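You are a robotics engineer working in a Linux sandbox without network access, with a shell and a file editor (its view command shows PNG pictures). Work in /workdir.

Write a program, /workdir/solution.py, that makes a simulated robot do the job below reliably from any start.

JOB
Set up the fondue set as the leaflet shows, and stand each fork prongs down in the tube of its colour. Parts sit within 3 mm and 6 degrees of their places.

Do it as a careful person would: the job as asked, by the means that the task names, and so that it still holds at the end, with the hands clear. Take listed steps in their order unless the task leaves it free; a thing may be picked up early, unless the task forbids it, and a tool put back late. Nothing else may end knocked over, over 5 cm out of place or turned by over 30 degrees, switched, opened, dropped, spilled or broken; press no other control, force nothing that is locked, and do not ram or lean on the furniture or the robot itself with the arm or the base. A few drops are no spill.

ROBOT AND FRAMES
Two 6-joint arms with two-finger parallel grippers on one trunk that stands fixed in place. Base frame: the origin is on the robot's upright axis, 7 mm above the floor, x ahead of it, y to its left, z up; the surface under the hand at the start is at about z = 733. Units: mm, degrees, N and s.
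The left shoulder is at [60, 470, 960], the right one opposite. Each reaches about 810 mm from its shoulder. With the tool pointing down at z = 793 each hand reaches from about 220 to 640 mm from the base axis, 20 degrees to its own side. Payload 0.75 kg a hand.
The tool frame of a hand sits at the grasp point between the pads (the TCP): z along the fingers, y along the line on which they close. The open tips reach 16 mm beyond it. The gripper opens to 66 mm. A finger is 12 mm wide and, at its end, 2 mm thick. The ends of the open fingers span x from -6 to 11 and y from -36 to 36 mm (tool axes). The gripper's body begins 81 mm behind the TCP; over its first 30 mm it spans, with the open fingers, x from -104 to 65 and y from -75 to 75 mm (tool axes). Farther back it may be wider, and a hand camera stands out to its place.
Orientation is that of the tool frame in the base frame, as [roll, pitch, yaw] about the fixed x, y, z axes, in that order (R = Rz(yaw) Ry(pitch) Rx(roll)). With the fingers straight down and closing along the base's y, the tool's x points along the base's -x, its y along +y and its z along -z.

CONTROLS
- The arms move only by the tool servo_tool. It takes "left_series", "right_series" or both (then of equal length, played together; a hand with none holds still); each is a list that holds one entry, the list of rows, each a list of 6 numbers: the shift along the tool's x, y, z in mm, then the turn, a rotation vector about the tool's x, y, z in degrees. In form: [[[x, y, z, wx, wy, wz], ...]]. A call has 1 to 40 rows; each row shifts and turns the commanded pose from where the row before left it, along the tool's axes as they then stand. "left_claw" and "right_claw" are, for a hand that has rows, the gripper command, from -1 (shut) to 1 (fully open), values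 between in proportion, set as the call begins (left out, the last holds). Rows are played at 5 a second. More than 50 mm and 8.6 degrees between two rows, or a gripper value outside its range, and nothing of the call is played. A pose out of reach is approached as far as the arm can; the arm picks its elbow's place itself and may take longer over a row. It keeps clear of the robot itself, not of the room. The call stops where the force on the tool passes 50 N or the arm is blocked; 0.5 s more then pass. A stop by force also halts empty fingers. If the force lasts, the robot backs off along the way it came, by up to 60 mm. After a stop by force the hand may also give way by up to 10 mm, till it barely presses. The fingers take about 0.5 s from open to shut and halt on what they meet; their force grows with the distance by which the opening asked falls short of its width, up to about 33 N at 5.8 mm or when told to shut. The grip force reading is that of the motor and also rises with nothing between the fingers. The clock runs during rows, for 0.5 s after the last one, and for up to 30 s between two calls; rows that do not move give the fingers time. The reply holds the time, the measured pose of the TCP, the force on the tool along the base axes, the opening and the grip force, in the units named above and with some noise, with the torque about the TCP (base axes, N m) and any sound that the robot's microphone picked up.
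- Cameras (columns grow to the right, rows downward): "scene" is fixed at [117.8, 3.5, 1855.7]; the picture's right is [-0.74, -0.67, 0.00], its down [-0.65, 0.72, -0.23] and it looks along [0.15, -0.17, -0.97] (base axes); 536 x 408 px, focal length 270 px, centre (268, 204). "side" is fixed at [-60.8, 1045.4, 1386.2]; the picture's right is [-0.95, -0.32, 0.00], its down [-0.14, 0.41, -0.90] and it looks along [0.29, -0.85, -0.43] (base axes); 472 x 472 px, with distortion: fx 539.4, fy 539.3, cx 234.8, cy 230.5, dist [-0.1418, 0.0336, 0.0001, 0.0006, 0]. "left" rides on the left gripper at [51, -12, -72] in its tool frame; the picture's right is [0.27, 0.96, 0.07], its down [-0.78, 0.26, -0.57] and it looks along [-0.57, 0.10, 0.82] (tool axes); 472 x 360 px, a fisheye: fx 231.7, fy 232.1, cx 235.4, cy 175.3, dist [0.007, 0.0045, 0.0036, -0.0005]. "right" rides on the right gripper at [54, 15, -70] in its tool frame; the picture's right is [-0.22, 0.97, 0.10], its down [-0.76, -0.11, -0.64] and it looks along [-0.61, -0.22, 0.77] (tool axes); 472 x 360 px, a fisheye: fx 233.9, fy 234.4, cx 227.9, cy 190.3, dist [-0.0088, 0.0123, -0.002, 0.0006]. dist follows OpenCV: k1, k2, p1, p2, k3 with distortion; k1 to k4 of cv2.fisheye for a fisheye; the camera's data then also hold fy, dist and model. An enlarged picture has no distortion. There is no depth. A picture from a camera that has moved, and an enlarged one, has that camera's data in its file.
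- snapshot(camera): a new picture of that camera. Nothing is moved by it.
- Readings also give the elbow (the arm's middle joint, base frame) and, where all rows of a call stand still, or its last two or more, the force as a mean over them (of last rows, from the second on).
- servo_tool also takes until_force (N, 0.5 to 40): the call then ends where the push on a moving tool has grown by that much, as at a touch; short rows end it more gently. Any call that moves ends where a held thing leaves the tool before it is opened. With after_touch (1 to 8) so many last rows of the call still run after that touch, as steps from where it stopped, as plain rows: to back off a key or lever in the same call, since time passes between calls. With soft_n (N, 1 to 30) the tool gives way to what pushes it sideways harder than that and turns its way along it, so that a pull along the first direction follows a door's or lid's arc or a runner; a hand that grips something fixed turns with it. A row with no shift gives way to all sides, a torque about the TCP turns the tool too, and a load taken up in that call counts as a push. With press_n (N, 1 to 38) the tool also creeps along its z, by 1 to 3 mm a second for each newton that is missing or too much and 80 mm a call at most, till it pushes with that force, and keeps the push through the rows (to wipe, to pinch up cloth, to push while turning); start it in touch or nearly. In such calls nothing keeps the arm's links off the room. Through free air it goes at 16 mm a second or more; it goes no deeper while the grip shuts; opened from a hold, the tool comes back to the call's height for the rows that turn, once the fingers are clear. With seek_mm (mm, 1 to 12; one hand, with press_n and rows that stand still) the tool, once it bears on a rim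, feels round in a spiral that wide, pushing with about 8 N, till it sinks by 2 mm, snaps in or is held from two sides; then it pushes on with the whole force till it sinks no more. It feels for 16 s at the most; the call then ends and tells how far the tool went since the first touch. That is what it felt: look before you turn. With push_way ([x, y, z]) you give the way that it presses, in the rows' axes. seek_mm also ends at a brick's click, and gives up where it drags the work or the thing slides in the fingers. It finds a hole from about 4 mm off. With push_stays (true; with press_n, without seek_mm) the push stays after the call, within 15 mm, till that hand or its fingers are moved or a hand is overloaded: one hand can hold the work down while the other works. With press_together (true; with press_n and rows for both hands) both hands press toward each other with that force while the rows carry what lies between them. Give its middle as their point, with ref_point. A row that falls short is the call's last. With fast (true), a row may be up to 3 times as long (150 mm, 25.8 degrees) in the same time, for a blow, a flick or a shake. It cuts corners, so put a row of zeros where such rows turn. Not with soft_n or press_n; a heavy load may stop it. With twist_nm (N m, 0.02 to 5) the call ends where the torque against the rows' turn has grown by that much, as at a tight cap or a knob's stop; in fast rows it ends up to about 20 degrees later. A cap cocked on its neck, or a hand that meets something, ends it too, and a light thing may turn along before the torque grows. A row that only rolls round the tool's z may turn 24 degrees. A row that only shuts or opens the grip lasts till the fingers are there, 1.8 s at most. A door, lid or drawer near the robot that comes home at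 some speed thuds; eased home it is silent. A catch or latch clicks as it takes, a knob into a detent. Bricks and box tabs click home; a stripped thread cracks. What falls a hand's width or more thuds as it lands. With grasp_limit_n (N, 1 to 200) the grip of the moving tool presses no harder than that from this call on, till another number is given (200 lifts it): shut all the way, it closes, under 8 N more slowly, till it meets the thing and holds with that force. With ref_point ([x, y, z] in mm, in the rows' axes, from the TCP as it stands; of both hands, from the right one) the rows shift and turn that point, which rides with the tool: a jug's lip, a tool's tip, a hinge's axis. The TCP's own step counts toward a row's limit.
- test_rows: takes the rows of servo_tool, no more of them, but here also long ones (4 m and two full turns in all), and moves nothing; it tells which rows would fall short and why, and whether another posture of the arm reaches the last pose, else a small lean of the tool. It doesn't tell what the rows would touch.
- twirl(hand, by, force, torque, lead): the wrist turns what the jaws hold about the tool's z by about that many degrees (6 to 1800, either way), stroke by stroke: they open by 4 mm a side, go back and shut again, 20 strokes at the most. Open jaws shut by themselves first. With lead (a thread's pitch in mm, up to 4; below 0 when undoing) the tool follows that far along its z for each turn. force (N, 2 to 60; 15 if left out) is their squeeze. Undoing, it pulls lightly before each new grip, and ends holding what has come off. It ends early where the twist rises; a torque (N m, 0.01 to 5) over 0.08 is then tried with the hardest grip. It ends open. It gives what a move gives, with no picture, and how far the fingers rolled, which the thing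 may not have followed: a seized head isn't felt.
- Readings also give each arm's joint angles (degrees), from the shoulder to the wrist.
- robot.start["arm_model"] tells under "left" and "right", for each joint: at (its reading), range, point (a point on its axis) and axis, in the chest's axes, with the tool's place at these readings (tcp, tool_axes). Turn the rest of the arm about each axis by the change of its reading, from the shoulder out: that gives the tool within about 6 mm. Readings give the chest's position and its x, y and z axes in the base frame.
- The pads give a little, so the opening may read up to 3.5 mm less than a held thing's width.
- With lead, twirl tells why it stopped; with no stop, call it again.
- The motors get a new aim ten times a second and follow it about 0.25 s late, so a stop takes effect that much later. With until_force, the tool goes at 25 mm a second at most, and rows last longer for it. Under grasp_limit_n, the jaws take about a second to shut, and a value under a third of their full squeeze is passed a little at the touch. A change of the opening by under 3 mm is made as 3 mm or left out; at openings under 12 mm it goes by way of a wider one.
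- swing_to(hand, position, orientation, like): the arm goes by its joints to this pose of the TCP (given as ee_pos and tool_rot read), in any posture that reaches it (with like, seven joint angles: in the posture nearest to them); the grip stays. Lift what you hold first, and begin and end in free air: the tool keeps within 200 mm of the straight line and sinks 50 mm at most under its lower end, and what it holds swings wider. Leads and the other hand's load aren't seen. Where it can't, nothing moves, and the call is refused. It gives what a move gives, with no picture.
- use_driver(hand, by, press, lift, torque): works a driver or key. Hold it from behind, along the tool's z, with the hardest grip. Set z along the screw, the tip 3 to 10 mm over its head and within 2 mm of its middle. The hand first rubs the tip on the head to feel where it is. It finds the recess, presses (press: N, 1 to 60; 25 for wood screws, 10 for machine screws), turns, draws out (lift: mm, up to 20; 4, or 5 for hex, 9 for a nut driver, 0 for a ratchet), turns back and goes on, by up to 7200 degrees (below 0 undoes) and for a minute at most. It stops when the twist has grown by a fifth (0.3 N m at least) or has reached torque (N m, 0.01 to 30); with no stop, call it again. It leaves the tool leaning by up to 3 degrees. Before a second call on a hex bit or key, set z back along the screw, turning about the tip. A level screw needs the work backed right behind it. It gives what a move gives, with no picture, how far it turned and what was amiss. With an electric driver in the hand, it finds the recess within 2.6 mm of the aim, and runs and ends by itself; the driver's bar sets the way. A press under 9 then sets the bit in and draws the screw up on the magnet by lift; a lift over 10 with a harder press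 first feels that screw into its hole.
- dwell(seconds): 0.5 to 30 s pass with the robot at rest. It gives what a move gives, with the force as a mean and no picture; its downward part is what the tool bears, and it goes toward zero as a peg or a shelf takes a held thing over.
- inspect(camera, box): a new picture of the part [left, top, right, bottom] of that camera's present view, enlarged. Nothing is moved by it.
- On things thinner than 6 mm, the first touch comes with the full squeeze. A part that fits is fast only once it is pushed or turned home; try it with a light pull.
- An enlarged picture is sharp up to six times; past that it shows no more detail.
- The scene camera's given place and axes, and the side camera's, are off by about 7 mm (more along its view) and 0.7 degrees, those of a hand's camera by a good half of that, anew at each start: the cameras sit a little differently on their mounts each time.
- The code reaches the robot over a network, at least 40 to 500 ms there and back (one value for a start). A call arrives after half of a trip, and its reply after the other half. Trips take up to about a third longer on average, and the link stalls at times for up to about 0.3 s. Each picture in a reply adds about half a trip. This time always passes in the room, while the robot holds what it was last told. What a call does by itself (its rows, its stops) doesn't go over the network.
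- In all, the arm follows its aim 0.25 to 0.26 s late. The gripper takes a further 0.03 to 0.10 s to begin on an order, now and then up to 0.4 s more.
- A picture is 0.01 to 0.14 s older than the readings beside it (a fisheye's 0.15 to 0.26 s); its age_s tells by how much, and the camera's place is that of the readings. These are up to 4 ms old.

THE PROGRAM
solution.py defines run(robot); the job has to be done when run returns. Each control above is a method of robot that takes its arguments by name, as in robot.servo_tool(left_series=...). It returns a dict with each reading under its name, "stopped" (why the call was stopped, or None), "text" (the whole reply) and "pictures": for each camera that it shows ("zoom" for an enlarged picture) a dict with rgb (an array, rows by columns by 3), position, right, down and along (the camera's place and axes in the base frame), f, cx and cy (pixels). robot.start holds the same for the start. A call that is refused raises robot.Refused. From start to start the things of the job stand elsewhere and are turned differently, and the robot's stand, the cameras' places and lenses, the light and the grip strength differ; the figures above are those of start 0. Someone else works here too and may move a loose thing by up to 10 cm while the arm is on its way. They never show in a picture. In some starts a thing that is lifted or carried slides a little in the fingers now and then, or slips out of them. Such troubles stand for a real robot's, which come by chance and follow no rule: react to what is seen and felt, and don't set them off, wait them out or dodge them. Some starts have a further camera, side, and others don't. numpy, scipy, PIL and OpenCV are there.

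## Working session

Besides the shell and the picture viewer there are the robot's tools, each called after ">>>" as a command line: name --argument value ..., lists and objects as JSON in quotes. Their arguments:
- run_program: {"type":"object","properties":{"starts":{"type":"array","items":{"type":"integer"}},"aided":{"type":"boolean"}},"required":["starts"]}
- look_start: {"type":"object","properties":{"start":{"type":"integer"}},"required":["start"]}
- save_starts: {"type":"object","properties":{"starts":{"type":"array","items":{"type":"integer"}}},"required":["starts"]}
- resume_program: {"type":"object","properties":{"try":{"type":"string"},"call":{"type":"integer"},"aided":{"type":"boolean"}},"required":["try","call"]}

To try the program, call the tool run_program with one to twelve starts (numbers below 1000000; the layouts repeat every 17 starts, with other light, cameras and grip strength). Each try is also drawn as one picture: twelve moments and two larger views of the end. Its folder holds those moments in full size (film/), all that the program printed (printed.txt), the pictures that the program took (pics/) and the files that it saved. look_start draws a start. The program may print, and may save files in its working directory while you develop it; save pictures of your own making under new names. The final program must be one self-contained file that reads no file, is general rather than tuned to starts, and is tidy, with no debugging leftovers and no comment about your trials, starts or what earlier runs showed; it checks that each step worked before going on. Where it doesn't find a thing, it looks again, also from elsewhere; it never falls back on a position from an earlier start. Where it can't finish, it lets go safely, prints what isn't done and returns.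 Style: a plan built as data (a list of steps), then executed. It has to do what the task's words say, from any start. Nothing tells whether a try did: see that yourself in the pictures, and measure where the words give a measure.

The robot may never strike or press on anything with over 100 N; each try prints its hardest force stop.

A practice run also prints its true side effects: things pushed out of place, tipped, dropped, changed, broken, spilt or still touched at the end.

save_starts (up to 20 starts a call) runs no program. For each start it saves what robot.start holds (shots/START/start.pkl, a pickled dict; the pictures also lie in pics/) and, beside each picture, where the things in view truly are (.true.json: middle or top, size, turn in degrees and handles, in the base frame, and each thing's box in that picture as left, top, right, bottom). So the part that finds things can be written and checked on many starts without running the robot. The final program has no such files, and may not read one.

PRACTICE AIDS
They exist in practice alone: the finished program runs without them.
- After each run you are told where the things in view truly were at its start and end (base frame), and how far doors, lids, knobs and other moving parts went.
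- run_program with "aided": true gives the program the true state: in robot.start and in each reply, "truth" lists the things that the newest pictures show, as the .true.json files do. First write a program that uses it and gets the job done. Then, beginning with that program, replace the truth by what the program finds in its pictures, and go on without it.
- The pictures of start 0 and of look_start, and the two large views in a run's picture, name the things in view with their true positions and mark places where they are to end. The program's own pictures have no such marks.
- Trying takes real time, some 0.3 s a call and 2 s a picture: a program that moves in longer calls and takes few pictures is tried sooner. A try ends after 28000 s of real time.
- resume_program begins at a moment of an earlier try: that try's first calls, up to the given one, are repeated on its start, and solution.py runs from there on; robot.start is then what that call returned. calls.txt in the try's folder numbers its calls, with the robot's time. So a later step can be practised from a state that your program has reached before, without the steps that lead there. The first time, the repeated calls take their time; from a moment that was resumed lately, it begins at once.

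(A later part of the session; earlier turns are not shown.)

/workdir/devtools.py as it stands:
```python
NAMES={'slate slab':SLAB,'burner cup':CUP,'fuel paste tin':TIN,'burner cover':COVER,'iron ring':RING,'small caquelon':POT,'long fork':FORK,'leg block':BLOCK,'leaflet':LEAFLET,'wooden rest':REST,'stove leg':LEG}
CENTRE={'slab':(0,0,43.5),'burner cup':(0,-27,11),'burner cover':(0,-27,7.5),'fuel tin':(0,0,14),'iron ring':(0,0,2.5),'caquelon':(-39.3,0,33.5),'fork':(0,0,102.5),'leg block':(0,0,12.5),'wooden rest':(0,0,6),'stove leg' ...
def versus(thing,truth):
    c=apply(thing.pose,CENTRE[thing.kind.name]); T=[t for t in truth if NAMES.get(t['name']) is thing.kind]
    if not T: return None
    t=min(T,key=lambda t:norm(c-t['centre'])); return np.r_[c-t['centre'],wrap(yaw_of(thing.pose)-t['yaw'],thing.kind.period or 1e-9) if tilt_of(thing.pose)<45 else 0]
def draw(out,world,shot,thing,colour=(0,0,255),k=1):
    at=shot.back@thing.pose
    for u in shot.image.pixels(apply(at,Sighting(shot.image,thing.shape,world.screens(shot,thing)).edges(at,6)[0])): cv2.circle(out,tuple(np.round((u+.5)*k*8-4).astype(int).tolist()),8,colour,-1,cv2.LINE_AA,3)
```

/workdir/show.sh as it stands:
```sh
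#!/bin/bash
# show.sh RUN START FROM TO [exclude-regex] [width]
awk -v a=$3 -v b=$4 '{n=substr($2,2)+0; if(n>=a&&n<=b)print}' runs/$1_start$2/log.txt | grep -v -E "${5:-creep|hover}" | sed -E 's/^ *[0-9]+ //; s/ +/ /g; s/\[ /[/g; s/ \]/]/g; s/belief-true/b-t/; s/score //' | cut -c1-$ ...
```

```bash
cd /workdir && ./show.sh 045 59 335 380 "pic|slab tilt|hover" 140 | grep -v survey | sed -n '1,3p;9,40p' | cut -c1-110; ./show.sh 045 61 340 372 "pic|slab tilt|hover|leg tilt" 100 | tail -22
```

```text
#335 creep err [0.7 0.6 1.1] 0.8 sl 0+++-- open 25.7
#336 creep err [-0.6 0.4 -0.5] 0.5 sl 0+00-- open 25.7
#338 stove leg tilt 0.3 true [333.6 -251.2 49.5] yaw -147 tilt 0 b-t [-0.7 -1.5 -0.5]
#344 stove leg tilt 0.1 true [333.4 -253.2 94.5] yaw -147 tilt 0 b-t [-1.4 -1.3 0.2]
#346 travel right err [1. -1. -1.7] q [57 47 68 -57 34 -107] open 10.5
#347 travel left err [-1.2 -1. -0.1] q [-20 19 107 -72 47 -10] open 66.0
#350 stove leg tilt 0.6 true [-100.1 -33.7 108.5] yaw 145 tilt 1 b-t [0. 1.2 -1.5]
#351 stove leg tilt 0.6 true [-100.1 -33.7 108.5] yaw 145 tilt 1 b-t [-0.2 0.7 -0.8]
#352 creep err [0.6 -1.1 -1.] 0.5 sl 0+0--+ open 10.5
#354 stove leg tilt 0.9 true [-101. -32.6 93.5] yaw 145 tilt 0 b-t [-0.1 0.6 -0.7]
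#355 stove leg tilt 0.7 true [-101. -32.6 93.5] yaw 145 tilt 0 b-t [-0.1 0.5 -0.4]
#356 creep err [1.3 -1.4 -1.8] 0.8 sl 0+0--+ open 10.5
#357 creep err [1. 0.8 1.] 0.7 sl 0-0+-- open 10.5
#358 creep err [1.4 -0.1 -0.5] 0.8 sl 000++0 open 10.5
#359 creep err [2.1 0.6 1.1] 0.7 sl 000+-- open 10.5
#360 creep err [1.6 -0.9 1.2] 1.1 sl 000++- open 10.5
#361 creep err [1.5 -1.6 -0.4] 1.4 sl 000+-- open 10.5
#362 creep err [2.8 -0.8 0.7] 1.3 sl 000+-- open 10.5
#363 creep err [3. -0.2 0.8] 1.6 sl 000+-- open 10.5
#364 creep err [0.5 -0.1 -0.3] 1.2 sl ++0-++ open 10.5
#365 creep err [1.8 1. 6.5] 0.8 sl 0+0--+ open 10.5
#366 SHIFT burner cover [1. -3. 0. 6.] servo_tool since 365
#366 SHIFT burner cup [-1. 0. 0. -1.] servo_tool since 365
#366 creep err [3.5 1.5 8.9] 0.6 sl 0+0--+ open 10.5
#367 sink [4.3 2.6 24.2]
#368 creep err [3.3 -0.9 1.9] 0.5 sl 0-+--+ open 10.5
#369 creep err [2.1 0.3 1.5] 0.3 sl ++0-++ open 10.5
#370 creep err [0.7 -0.2 0.5] 0.3 sl 000+0- open 10.5
#372 stove leg tilt 1.8 true [-101.1 -33.6 93.5] yaw 147 tilt 2 b-t [-0.3 0.9 -1.4]
#373 stove leg tilt 1.9 true [-101.1 -33.6 93.5] yaw 147 tilt 2 b-t [-0.3 0.7 -1.4]
#374 creep err [-0.6 0.4 0.8] 0.8 sl ++0-++ open 10.5
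#375 creep err [-0.1 -0.4 -2.4] 0.9 sl 0+0--+ open 10.5
#376 creep err [0.9 0.1 -0.1] 0.8 sl 0+0--+ open 10.5
#377 creep err [0.6 -1. -2.5] 1.0 sl 0+0--+ open 10.5
#377 sink [0.6 -1. 3.3]
#362 SHIFT slate slab [1. 0. 0. 0.] servo_tool since 361
#362 creep err [2.9 1.1 0.3] 0.4 sl 0+00-0 open 10.6
#363 SHIFT burner cover [0. -1. 0. 0.] servo_tool since 362
#363 SHIFT burner cup [-1. -1. 0. 0.] servo_tool since 362
#363 SHIFT slate slab [-1. 0. 0. 0.] servo_tool since 362
#363 creep err [2.1 0.9 1.5] 0.6 sl 0-0++- open 10.6
#364 creep err [1.9 1.1 2.7] 0.7 sl 0+0++- open 10.6
#364 sink [1.9 1.1 3.2]
#368 entered True 4.2 1.1
#369 SHIFT burner cover [-1. -2. 0. 0.] servo_tool since 368
#369 SHIFT burner cup [-1. -2. 0. 0.] servo_tool since 368
#369 SHIFT slate slab [-1. -3. 0. -1.] servo_tool since 368
#369 creep err [1.9 -1.7 0.8] 0.7 sl +-+--+ open 10.6
#370 SHIFT burner cover [-2. 0. 0. 0.] servo_tool since 369
#370 SHIFT burner cup [-2. 0. 0. 1.] servo_tool since 369
#370 SHIFT slate slab [-1. 1. 0. 1.] servo_tool since 369
#370 creep err [0.1 -0.6 1.4] 0.4 sl 000+-- open 10.6
#371 SHIFT burner cover [1. 1. 0. 1.] servo_tool since 370
#371 SHIFT burner cup [1. 1. 0. 0.] servo_tool since 370
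#371 SHIFT slate slab [1. 1. 0. 0.] servo_tool since 370
#371 creep err [1.4 1. 4.] 1.0 sl 0+0--+ open 10.6
#372 creep err [1.9 1.6 6.4] 1.2 sl 0+0-0+ open 10.6
```

```bash
cd /workdir && ls && wc -l src/*.py && cat build.sh
```

```text
__pycache__
build.sh
calib1.py
calib2.py
calib3.py
calib4.py
calib5.py
calib6.py
calib7.py
cov.sh
dev.py
dev_tail.py
devtools.py
exp1.py
exp2.py
exp_head.py
fin.sh
fing.py
fing2.py
fric.py
grip0.py
leaf.py
lg.sh
m.png
montage.py
offers.py
ortho0.py
picks.py
pics
rawpic.py
runs
shapes_dev.py
shots
show.sh
solution.py
src
src_bak11
src_bak12
src_bak4
src_bak5
src_bak7
src_bak8
src_bak9
start0
sub.py
t2.py
t_a.py
t_ce.py
t_col.py
t_cv.py
t_df.py
t_div.py
t_dr.py
t_edges.py
t_el.py
t_fd.py
t_fe.py
t_fk.py
t_fr.py
t_g.py
t_head.py
t_ho.py
t_hov.py
t_j.py
t_j2.py
t_lay.py
t_lift.py
t_map.py
t_mem.py
t_mount.py
t_mv.py
t_plan.py
t_pot.py
t_q.py
t_q2.py
t_ring.py
t_rp.py
t_rq.py
t_rr.py
t_rs.py
t_sat.py
t_see.py
t_sl.py
t_ss.py
t_st.py
t_stop.py
t_sv.py
t_top.py
t_tq.py
t_v.py
t_vis.py
t_why.py
tab.py
truth.py
v
x_8.py
x_ctl.py
x_drag.py
x_flat.py
x_force.py
x_fork.py
x_keep.py
x_modes.py
x_mount.py
x_pot.py
x_probe.py
x_ring.py
x_ring2.py
x_str.py
x_sync.py
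x_tip.py
x_views.py
   123 src/a_geo.py
   184 src/b_shape.py
   161 src/c_parts.py
   254 src/d_view.py
   102 src/e_belief.py
    97 src/f_top.py
   389 src/g_arm.py
   254 src/h_world.py
   355 src/i_plan.py
   501 src/j_work.py
    76 src/k_main.py
  2496 total
#!/bin/bash
# build.sh            -> final program;  build.sh dev [extra.py] -> instrumented
cd /workdir
cat src/*.py > solution.py
if [ "$1" = dev ]; then cat devtools.py dev_tail.py $2 >> solution.py; fi
python3 -m py_compile solution.py && wc -l solution.py
```

```bash
cd /workdir && cat src/a_geo.py src/b_shape.py src/c_parts.py
```

```text
"""Sets up the fondue set as its leaflet shows and stands the forks in their tubes.

Every part is a small solid model. The edges of these models are fitted to the pictures, and one
filter keeps the poses of the parts together with the errors of the cameras and of the arms.
"""

import contextlib
import functools
import itertools
import math
from dataclasses import dataclass, field, replace

import cv2
import numpy as np
from scipy.spatial.transform import Rotation

# ---------------------------------------------------------------------------
# Poses: 4 x 4 matrices, millimetres and degrees
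# ---------------------------------------------------------------------------

UP = np.array([0.0, 0.0, 1.0])


def pose(position=(0, 0, 0), rotation=None):
    result = np.eye(4)
    result[:3, 3] = position
    if rotation is not None:
        result[:3, :3] = rotation
    return result


def turn(axis, degrees):
    """A rotation about the x (0), y (1) or z (2) axis, as a pose."""
    c, s = math.cos(math.radians(degrees)), math.sin(math.radians(degrees))
    i, j = (axis + 1) % 3, (axis + 2) % 3
    result = np.eye(4)
    result[i, i], result[i, j], result[j, i], result[j, j] = c, -s, s, c
    return result


def shift(x=0.0, y=0.0, z=0.0):
    return pose((x, y, z))


def flat(x, y, z, yaw):
    return shift(x, y, z) @ turn(2, yaw)


def inverse(t):
    return pose(-t[:3, :3].T @ t[:3, 3], t[:3, :3].T)


def apply(t, points):
    return np.asarray(points, float) @ t[:3, :3].T + t[:3, 3]


def from_rotvec(degrees):
    return cv2.Rodrigues(np.radians(np.asarray(degrees, float)))[0]


def to_rotvec(rotation):
    return np.degrees(Rotation.from_matrix(rotation[:3, :3]).as_rotvec())


def step(vector):
    """The pose reached by a shift and a turn (a rotation vector) that are made together, as a screw's."""
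    half = from_rotvec(vector[3:] / 2)
    return pose(half @ vector[:3], half @ half)


def unstep(t):
    rotvec = to_rotvec(t)
    return np.r_[t[:3, 3] @ from_rotvec(rotvec / 2), rotvec]


def adjoint(t):
    """Carries a small step along the axes of t into the frame in which t is given."""
    result = np.zeros((6, 6))
    result[:3, :3] = result[3:, 3:] = t[:3, :3]
    result[:3, 3:] = np.radians(np.cross(t[:3, 3], t[:3, :3].T).T)
    return result


def loose(sigma, about=np.eye(4)):
    """The covariance of a pose that may be off by these amounts along and round the axes of about."""
    root = adjoint(about) * np.asarray(sigma, float)
    return root @ root.T


def yaw_of(t):
    return math.degrees(math.atan2(t[1, 0], t[0, 0]))


def tilt_of(t):
    return math.degrees(math.acos(np.clip(t[2, 2], -1, 1)))


def wrap(degrees, period=360.0):
    return (degrees + period / 2) % period - period / 2


def unit(vectors):
    vectors = np.asarray(vectors, float)
    return vectors / np.maximum(np.linalg.norm(vectors, axis=-1, keepdims=True), 1e-9)


def norm(vector):
    return float(np.linalg.norm(vector))


def blend(a, b, share):
    """The pose that lies this share of the straight way from a to b."""
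    rotation = a[:3, :3] @ from_rotvec(share * to_rotvec(a[:3, :3].T @ b[:3, :3]))
    return pose(a[:3, 3] + share * (b[:3, 3] - a[:3, 3]), rotation)


def gap(a, b):
    """Distance and angle between two poses."""
    return norm(a[:3, 3] - b[:3, 3]), norm(to_rotvec(a[:3, :3].T @ b[:3, :3]))


def polar(radius, degrees, z=0.0):
    return shift(radius * math.cos(math.radians(degrees)), radius * math.sin(math.radians(degrees)), z)


# ---------------------------------------------------------------------------
# Shapes: solids, and the edges by which a camera sees them
# ---------------------------------------------------------------------------

def spread(length, spacing, least=2):
    count = int(np.clip(length / spacing, least, 160))
    return (np.arange(count) + 0.5) / count


class Round:
    """A cylinder or cone along the z of its frame, with an optional bore."""

    def __init__(self, at, z0, z1, r0, r1=None, bore=0.0, edges="top bottom flank bore"):
        self.at, self.back = at, inverse(at)
        self.z0, self.z1, self.r0, self.r1 = z0, z1, r0, r0 if r1 is None else r1
        self.bore, self.edges = bore, edges.split()
        self.middle = apply(at, [0, 0, (z0 + z1) / 2])
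        self.radius = math.hypot((z1 - z0) / 2, max(self.r0, self.r1))
        self.corners = apply(at, [[x, y, z] for z, r in ((z0, r0), (z1, self.r1)) for x in (-r, r) for y in (-r, r)])

    def outline(self, eye, spacing):
        eye = apply(self.back, eye)
        circles = {"top": (self.z1, self.r1), "bottom": (self.z0, self.r0), "bore": (self.z1, self.bore)}
        found = []
        for name, (z, r) in circles.items():
            if name in self.edges and r > 0:
                a = 2 * np.pi * spread(2 * np.pi * r, spacing, 8)
                found.append((np.c_[r * np.cos(a), r * np.sin(a), np.full_like(a, z)],
                              np.c_[-np.sin(a), np.cos(a), 0 * a]))
        away = math.hypot(eye[0], eye[1])
        level = self.r0 + (self.r1 - self.r0) * (eye[2] - self.z0) / (self.z1 - self.z0)
        if "flank" in self.edges and abs(level) < 0.95 * away:
            for sign in (-1, 1):
                a = math.atan2(eye[1], eye[0]) + sign * math.acos(level / away)
                low = np.array([self.r0 * math.cos(a), self.r0 * math.sin(a), self.z0])
                high = np.array([self.r1 * math.cos(a), self.r1 * math.sin(a), self.z1])
                share = spread(self.z1 - self.z0, spacing)[:, None]
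                found.append((low + share * (high - low), np.tile(unit(high - low), (len(share), 1))))
        return [(apply(self.at, p), t @ self.at[:3, :3].T) for p, t in found]

    def hides(self, points, eye, margin):
        start = apply(self.back, points)
        ray = apply(self.back, eye) - start
        rise = np.where(np.abs(ray[:, 2]) < 1e-6, 1e-6, ray[:, 2])
        low, high = (self.z0 - margin - start[:, 2]) / rise, (self.z1 + margin - start[:, 2]) / rise
        enter, leave = np.maximum(np.minimum(low, high), 0), np.minimum(np.maximum(low, high), 1)
        nearest = -(start[:, :2] * ray[:, :2]).sum(1) / np.maximum((ray[:, :2] ** 2).sum(1), 1e-9)
        probes = start + np.stack([enter, leave, np.clip(nearest, enter, leave)])[..., None] * ray
        r = np.hypot(probes[..., 0], probes[..., 1])
        wall = self.r0 + (self.r1 - self.r0) * (probes[..., 2] - self.z0) / (self.z1 - self.z0)
        hit = (enter < leave) & (r < wall + margin).any(0)
        return hit & (r[:2].max(0) > self.bore - margin) if self.bore else hit

    def distance(self, points):
        p = apply(self.back, points)
        r = np.hypot(p[..., 0], p[..., 1])
        share = np.clip((p[..., 2] - self.z0) / (self.z1 - self.z0), 0, 1)
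        across = r - (self.r0 + (self.r1 - self.r0) * share)
        if self.bore:
            across = np.maximum(across, self.bore - r)
        along = np.maximum(self.z0 - p[..., 2], p[..., 2] - self.z1)
        return np.hypot(np.maximum(across, 0), np.maximum(along, 0)) + np.minimum(np.maximum(across, along), 0)


class Block:
    """A box between two corners; with a fillet, only its silhouette counts as an edge."""

    def __init__(self, low, high, at=np.eye(4), fillet=0.0, edges=True):
        self.at = at @ pose(np.add(low, high) / 2)
        self.back, self.half = inverse(self.at), np.subtract(high, low) / 2
        self.fillet, self.edges = fillet, edges
        self.middle, self.radius = self.at[:3, 3], norm(self.half)
        self.corners = apply(at, list(itertools.product(*zip(low, high))))

    def outline(self, eye, spacing):
        eye, core, found = apply(self.back, eye), self.half - self.fillet, []
        for k, si, sj in itertools.product(range(3) if self.edges else (), (-1, 1), (-1, 1)):
            i, j = (k + 1) % 3, (k + 2) % 3
            faces = int(si * eye[i] > self.half[i]) + int(sj * eye[j] > self.half[j])
            if faces == 0 or (faces == 2 and self.fillet):
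                continue
            corner, tangent = np.zeros(3), np.eye(3)[k]
            corner[i], corner[j] = si * core[i], sj * core[j]
            outward = unit(np.cross(tangent, eye - corner))
            corner += self.fillet * outward * np.sign(si * outward[i] + sj * outward[j])
            along = (2 * spread(2 * core[k], spacing) - 1)[:, None] * core[k]
            found.append((apply(self.at, corner + along * tangent), np.tile(self.at[:3, k], (len(along), 1))))
        return found

    def hides(self, points, eye, margin):
        start = apply(self.back, points)
        ray = apply(self.back, eye) - start
        ray = np.where(np.abs(ray) < 1e-6, 1e-6, ray)
        half = self.half + (margin if margin > 0 else margin - 0.35 * self.fillet)
        low, high = (-half - start) / ray, (half - start) / ray
        enter, leave = np.minimum(low, high).max(1), np.maximum(low, high).min(1)
        return (np.maximum(enter, 0) < np.minimum(leave, 1)) & bool(half.min() > 0)

    def distance(self, points):
        d = np.abs(apply(self.back, points)) - self.half
        return np.linalg.norm(np.maximum(d, 0), axis=-1) + np.minimum(d.max(-1), 0)


class Wedge:
    """The solid between two rectangles, each given as (z, x from, x to, y from, y to)."""

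    def __init__(self, first, second, edges=(), at=np.eye(4)):
        self.corners = apply(at, [[x, y, z] for z, x0, x1, y0, y1 in (first, second)
                                  for x, y in ((x0, y0), (x1, y0), (x1, y1), (x0, y1))])
        self.edges = edges
        self.middle = self.corners.mean(0)
        self.radius = np.linalg.norm(self.corners - self.middle, axis=1).max()
        a, b, c = self.corners[[[0, 1, 2, 3, 0, 4], [1, 2, 3, 0, 1, 5], [4, 5, 6, 7, 2, 6]]]
        normals = unit(np.cross(b - a, c - a))
        self.normals = normals * np.sign(((a - self.middle) * normals).sum(1, keepdims=True))
        self.levels = (self.normals * a).sum(1)

    def outline(self, eye, spacing):
        found = []
        for a, b in (self.corners[list(edge)] for edge in self.edges):
            share = spread(norm(b - a), spacing)[:, None]
            found.append((a + share * (b - a), np.tile(unit(b - a), (len(share), 1))))
        return found

    def hides(self, points, eye, margin):
        room = self.levels + margin - points @ self.normals.T
        speed = (eye - points) @ self.normals.T
        reach = room / np.where(np.abs(speed) < 1e-6, 1e-6, speed)
        enter, leave = np.where(speed <= -1e-6, reach, 0).max(1), np.where(speed > -1e-6, reach, 1).min(1)
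        return np.maximum(enter, 0) < np.minimum(leave, 1)

    def distance(self, points):
        return (points @ self.normals.T - self.levels).max(-1)

    def surface(self, spacing):
        found = []
        for face in ((0, 1, 5, 4), (1, 2, 6, 5), (2, 3, 7, 6), (3, 0, 4, 7), (0, 1, 2, 3), (4, 5, 6, 7)):
            a, b, c, d = self.corners[list(face)]
            for share in np.linspace(0, 1, round(norm(d - a) / spacing) + 2):
                first, last = a + share * (d - a), b + share * (c - b)
                found.append(np.linspace(first, last, round(norm(last - first) / spacing) + 2))
        return thin_out(np.vstack(found), 0.5 * spacing)


def thin_out(points, cell):
    return points[np.unique(np.round(points / cell), axis=0, return_index=True)[1]]


class Shape:
    """Solids that move together; the clarity tells how plainly their edges show."""

    def __init__(self, *solids, clarity=1.0):
        self.solids, self.clarity = solids, clarity
        self.middle = np.average([s.middle for s in solids], 0, [s.radius ** 2 for s in solids])
        self.corners = np.vstack([s.corners for s in solids])
        self.radius = max(norm(s.middle - self.middle) + s.radius for s in solids)

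    def outline(self, eye, spacing):
        """Points on the edges, their tangents, and the number of the edge of each point."""
        found = [edge for solid in self.solids for edge in solid.outline(eye, spacing)]
        numbers = np.concatenate([np.full(len(p), k) for k, (p, _) in enumerate(found)])
        return np.vstack([p for p, _ in found]), np.vstack([t for _, t in found]), numbers

    def hides(self, points, eye, margin=-0.25):
        """Which points the shape, grown by the margin, hides from the eye."""
        hidden = np.zeros(len(points), bool)
        rays = unit(points - eye)
        for solid in self.solids:
            to_solid = solid.middle - eye
            near = to_solid @ to_solid - (rays @ to_solid) ** 2 < (solid.radius + 2 * abs(margin)) ** 2
            near &= ~hidden
            if near.any():
                hidden[near] = solid.hides(points[near], eye, margin)
        return hidden

    def distance(self, points):
        return np.min([solid.distance(points) for solid in self.solids], 0)

    def surface(self, spacing):
        """Points on all edges and flanks."""
        eyes = self.middle + 5000 * np.array([[1, 0.1, 0.3], [-0.1, 1, -0.3], [-1, -0.1, -0.3], [0.1, -1, 0.3]])
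        return thin_out(np.vstack([self.outline(eye, spacing)[0] for eye in eyes]), 0.5 * spacing)


# ---------------------------------------------------------------------------
# The parts of the set: their shapes, and the ways to grip them
# ---------------------------------------------------------------------------

HERE = np.eye(4)
FINGER_TIP, FINGER_MIDDLE, FINGER_HALF = 16.0, 3.0, 5.7
TIPS = np.array([FINGER_MIDDLE, 0, FINGER_TIP])
WIDEST = 66.0
RISKY = 20.0        # the cost of lifting a thing that may well slip


@dataclass
class Grasp:
    """The tool's pose in the part's frame, the width gripped, and the opening that passes over it."""
    at: np.ndarray
    width: float
    opening: float
    cost: float
    firm: bool = True


def pinches(point, closing, down, width, opening, depth, leans, cost=0.0):
    """Grasps of a point that lean from the direction down, with the finger tips so deep beyond it."""
    found = []
    for y, lean in itertools.product((unit(closing), -unit(closing)), leans):
        slant = math.radians(min(abs(lean), 35))
        inset = (depth - FINGER_HALF * math.sin(slant)) / math.cos(slant)
        frame = pose(point, np.c_[np.cross(y, down), y, down])
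        at = frame @ turn(1, lean) @ shift(-FINGER_MIDDLE, 0, inset - FINGER_TIP)
        found.append(Grasp(at, width, opening, cost + (lean / 40) ** 2))
    return found


def all_round(grasps, angles):
    return [replace(grasp, at=turn(2, angle) @ grasp.at) for angle in angles for grasp in grasps]


@dataclass
class Kind:
    name: str
    shape: Shape
    rests: tuple = (HERE,)      # the poses in which it lies on a table
    period: float = 360.0       # the turn about its z that leaves it as it was
    mass: float = 0.0
    level: bool = True          # whether it is carried without being tipped
    anchor: tuple = (0, 0, 0)   # the point by which it is searched for
    slender: bool = False       # whether it is guided by a look at its foot, and may end turned any way
    has_handle: bool = False    # whether it is round but for a handle
    thin: bool = False          # whether it is hard to grip where it lies flat
    variants: tuple = ()        # other shapes that it may show in the same pose
    grasps: list = field(default_factory=list)

    def __post_init__(self):
        self.points = self.shape.surface(5.0)
        self.sole = 0.85 * self.points[self.points[:, 2] < 1.5]
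        self.grips = np.array([grasp.at for grasp in self.grasps])
        pitch = self.period if self.period and not self.slender else 15
        self.turns = np.array([turn(2, angle) for angle in np.arange(0, 360, pitch)])


def burner_handle(z):
    return (Block((-2.8, -50.3, z - 1.5), (2.8, -34, z + 1.5), fillet=0.01),
            Block((-5.7, -88, z - 5.1), (5.7, -50.3, z + 5.1), fillet=2))


def fork_shape(angle):
    """A fork whose prongs are turned by this angle against the faces of its handle."""
    long, at = ((0, 4), (1, 5), (2, 6), (3, 7)), turn(2, angle)
    return Shape(Block((-6, -6, 180), (6, 6, 205), fillet=2), Block((-6, -6, 125), (6, 6, 180), fillet=2),
                 Round(HERE, 38, 125, 2, edges="flank bottom"),
                 Wedge((30, -4, 4, -0.9, 0.9), (40, -2, 2, -0.9, 0.9), long, at),
                 Wedge((26, -1.5, 1.5, -0.9, 0.9), (30, -1.5, 1.5, -0.9, 0.9), ((0, 1), (2, 3)), at),
                 *[Wedge((0, 3.2, 3.5, -0.9, 0.9), (30, 1.25, 4, -0.9, 0.9), (*long, (1, 2)), at @ turn(2, half))
                   for half in (0, 180)], clarity=0.82)


def ring_pinches():
    """Grasps across the ring's band. Firm ones reach below it. Where it lies flat, only the fingers' tips
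    can bite, with one corner if they lean, and that corner is brought onto the x axis."""
    firm, weak = (pinches((64, 0, 2.5), X_AXIS, -UP, 28, 42, depth, FAR_LEANS) for depth in (8, 3.9))
    return firm + [replace(g, at=turn(2, np.clip(12 * g.at[1, 2], -4, 4)) @ g.at, cost=RISKY + 10 * g.cost, firm=False)
                   for g in weak]


X_AXIS, Y_AXIS = np.eye(3)[:2]
LEANS = (-40, -30, -20, -10, 0, 10, 20, 30, 40)
FAR_LEANS = (-56, -47, -38, -27, -14, 0, 14, 27, 38, 47, 56)
SLAB_CORNER, BLOCK_CORNER = (140, 90, 15), (62, 26, 25)
SEAT = shift(-45, 0, 15)
SOCKETS = [SEAT @ polar(66, angle) for angle in (90, 210, 330)]
TUBES = [shift(112, y, 15) for y in (-66, -22, 22, 66)]
BLOCK_HOLES = [shift(x, 0, 5) for x in (-42, 0, 42)]
FLOOR = shift(z=2)      # of the seat, the sockets and the tubes
POT_HANDLE = shift(-70, 0, 49.6) @ turn(1, -84.4)
POT_WALL = turn(1, 3.6)[:3, :3]

SLAB = Kind("slab", Shape(
    Block((-140, -90, 0), SLAB_CORNER),
    Round(SEAT, 0, 6.3, 39, bore=35, edges="bore"), Round(SEAT, 6.3, 8, 39, bore=36.5, edges="top bore"),
    *[Round(at, 0, 23.9, 10, bore=6.3, edges="bore flank") for at in SOCKETS],
    *[Round(at, 23.9, 25, 10, bore=7.5, edges="top bore") for at in SOCKETS],
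    *[Round(at, 0, 58, 7.8, bore=4.8, edges="flank") for at in TUBES],
    *[Round(at, 58, 70, 9.2, bore=4.8, edges="bottom flank bore") for at in TUBES],
    *[Round(at, 70, 72, 9.2, bore=7, edges="top bore") for at in TUBES]),
    grasps=[grasp for at, angle in itertools.product(SOCKETS, range(0, 180, 20))
            for grasp in pinches(apply(at, 15 * UP), turn(2, angle)[:3, 0], -UP, 20, 32, 7, LEANS,
                                 norm(at[:2, 3]) / 20)])

CUP = Kind("burner cup", Shape(
    Round(HERE, 1, 22, 34, bore=31.1), Round(HERE, 0, 4, 33, edges=""), *burner_handle(14.4)),
    mass=0.03, has_handle=True, grasps=pinches((0, -64, 14.4), X_AXIS, -UP, 11.4, 26, 9, LEANS)
    + all_round(pinches((32, 0, 17), X_AXIS, -UP, 4, 18, 6, LEANS, 1.0), range(-30, 211, 30)))

TIN = Kind("fuel tin", Shape(Round(HERE, 0, 28, 29.25), Round(HERE, 27, 28, 27.05, edges="top")),
           period=0, mass=0.03, grasps=pinches((0, 0, 25), Y_AXIS, -UP, 59, WIDEST, 4.5, LEANS))

COVER = Kind("burner cover", Shape(
    Round(HERE, 0, 15, 34, bore=13), *[Round(polar(22, a), 14, 15, 3.35, edges="top") for a in range(0, 360, 45)],
    *burner_handle(9.5)),
    mass=0.02, has_handle=True, grasps=pinches((0, -64, 9.5), X_AXIS, -UP, 11.4, 26, 7.5, LEANS)
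    + all_round(pinches((22.8, 0, 13), X_AXIS, -UP, 22, 33, 2.5, LEANS, 2.0), range(-45, 226, 45)))

LEG = Kind("stove leg", Shape(
    Round(HERE, 0, 80, 6), Round(HERE, 80, 87, 3.4, edges="flank"), Round(HERE, 87, 89, 3.4, 1.3, edges="top flank")),
    rests=(HERE, shift(z=6) @ turn(1, 90) @ shift(z=-44)), period=0, mass=0.02, level=False,
    grasps=pinches((0, 0, 68), Y_AXIS, -UP, 12, 26, 7, (-65, -50, -40, -30, -20, 20, 30, 40, 50, 65))
    + pinches((0, 0, 66), Y_AXIS, -X_AXIS, 12, 26, 4.5, (-45, -35, 35, 45), 2.0))

RING = Kind("iron ring", Shape(
    Round(HERE, 0, 5, 78, bore=50), *[Round(polar(66, a), 4, 5, 4, edges="top") for a in (90, 210, 330)]),
    period=120, mass=0.13, thin=True, grasps=all_round(ring_pinches(), (-15, 15, 45, 75)))

POT = Kind("caquelon", Shape(
    Round(HERE, 0, 7.3, 57, 60.7, edges="bottom flank"),
    Round(HERE, 7.3, 29, 60.7, 71.8, bore=61.5, edges="flank top"),
    Round(HERE, 29, 63.6, 71.8, 74, bore=70.9, edges="top bore flank"),
    Round(POT_HANDLE, 3, 22.3, 5.9, edges="flank"), Round(POT_HANDLE, 22.3, 82.8, 8.9)),
    mass=0.21, has_handle=True,
    grasps=all_round(pinches((71.9, 0, 54), POT_WALL @ X_AXIS, POT_WALL @ -UP, 3, 24, 10, FAR_LEANS),
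                     range(-135, 136, 15)))

FORK = Kind("fork", fork_shape(0), rests=(shift(z=6) @ turn(1, -90) @ shift(z=-102.5),), period=90, mass=0.01,
            level=False, anchor=(0, 0, 192.5), slender=True, variants=(fork_shape(90),),
            grasps=pinches((0, 0, 158), Y_AXIS, -X_AXIS, 12, 24, 4.3, range(-40, 41, 8))
            + pinches((0, 0, 150), Y_AXIS, -X_AXIS, 12, 22, 2, range(-30, 31, 10), 2.0))

CAP = np.outer(range(184, 203, 2), UP)      # points of a fork's coloured end

BLOCK = Kind("leg block", Shape(Block((-62, -26, 0), BLOCK_CORNER)), period=180)

REST = Kind("wooden rest", Shape(
    Block((-40, -75, 0), (-30, 75, 12)), Block((30, -75, 0), (40, 75, 12)), Block((-30, -7, 0), (30, 7, 5))),
    period=180)

LEAFLET = Kind("leaflet", Shape(Block((-210, 0, -2), (210, 297, 0), turn(0, 62), fillet=0.01),
                                Block((59, 13, 0), (166, 82, 0.1), turn(0, 62), fillet=0.01)))

# The forks' caps and the tubes' collars against grey, as logarithms: red over green, and yellow over blue.
COLOURS = {"red": (0.74, 0.5), "yellow": (0.04, 0.76), "green": (-0.45, 0.12), "blue": (-0.29, -0.52)}
```

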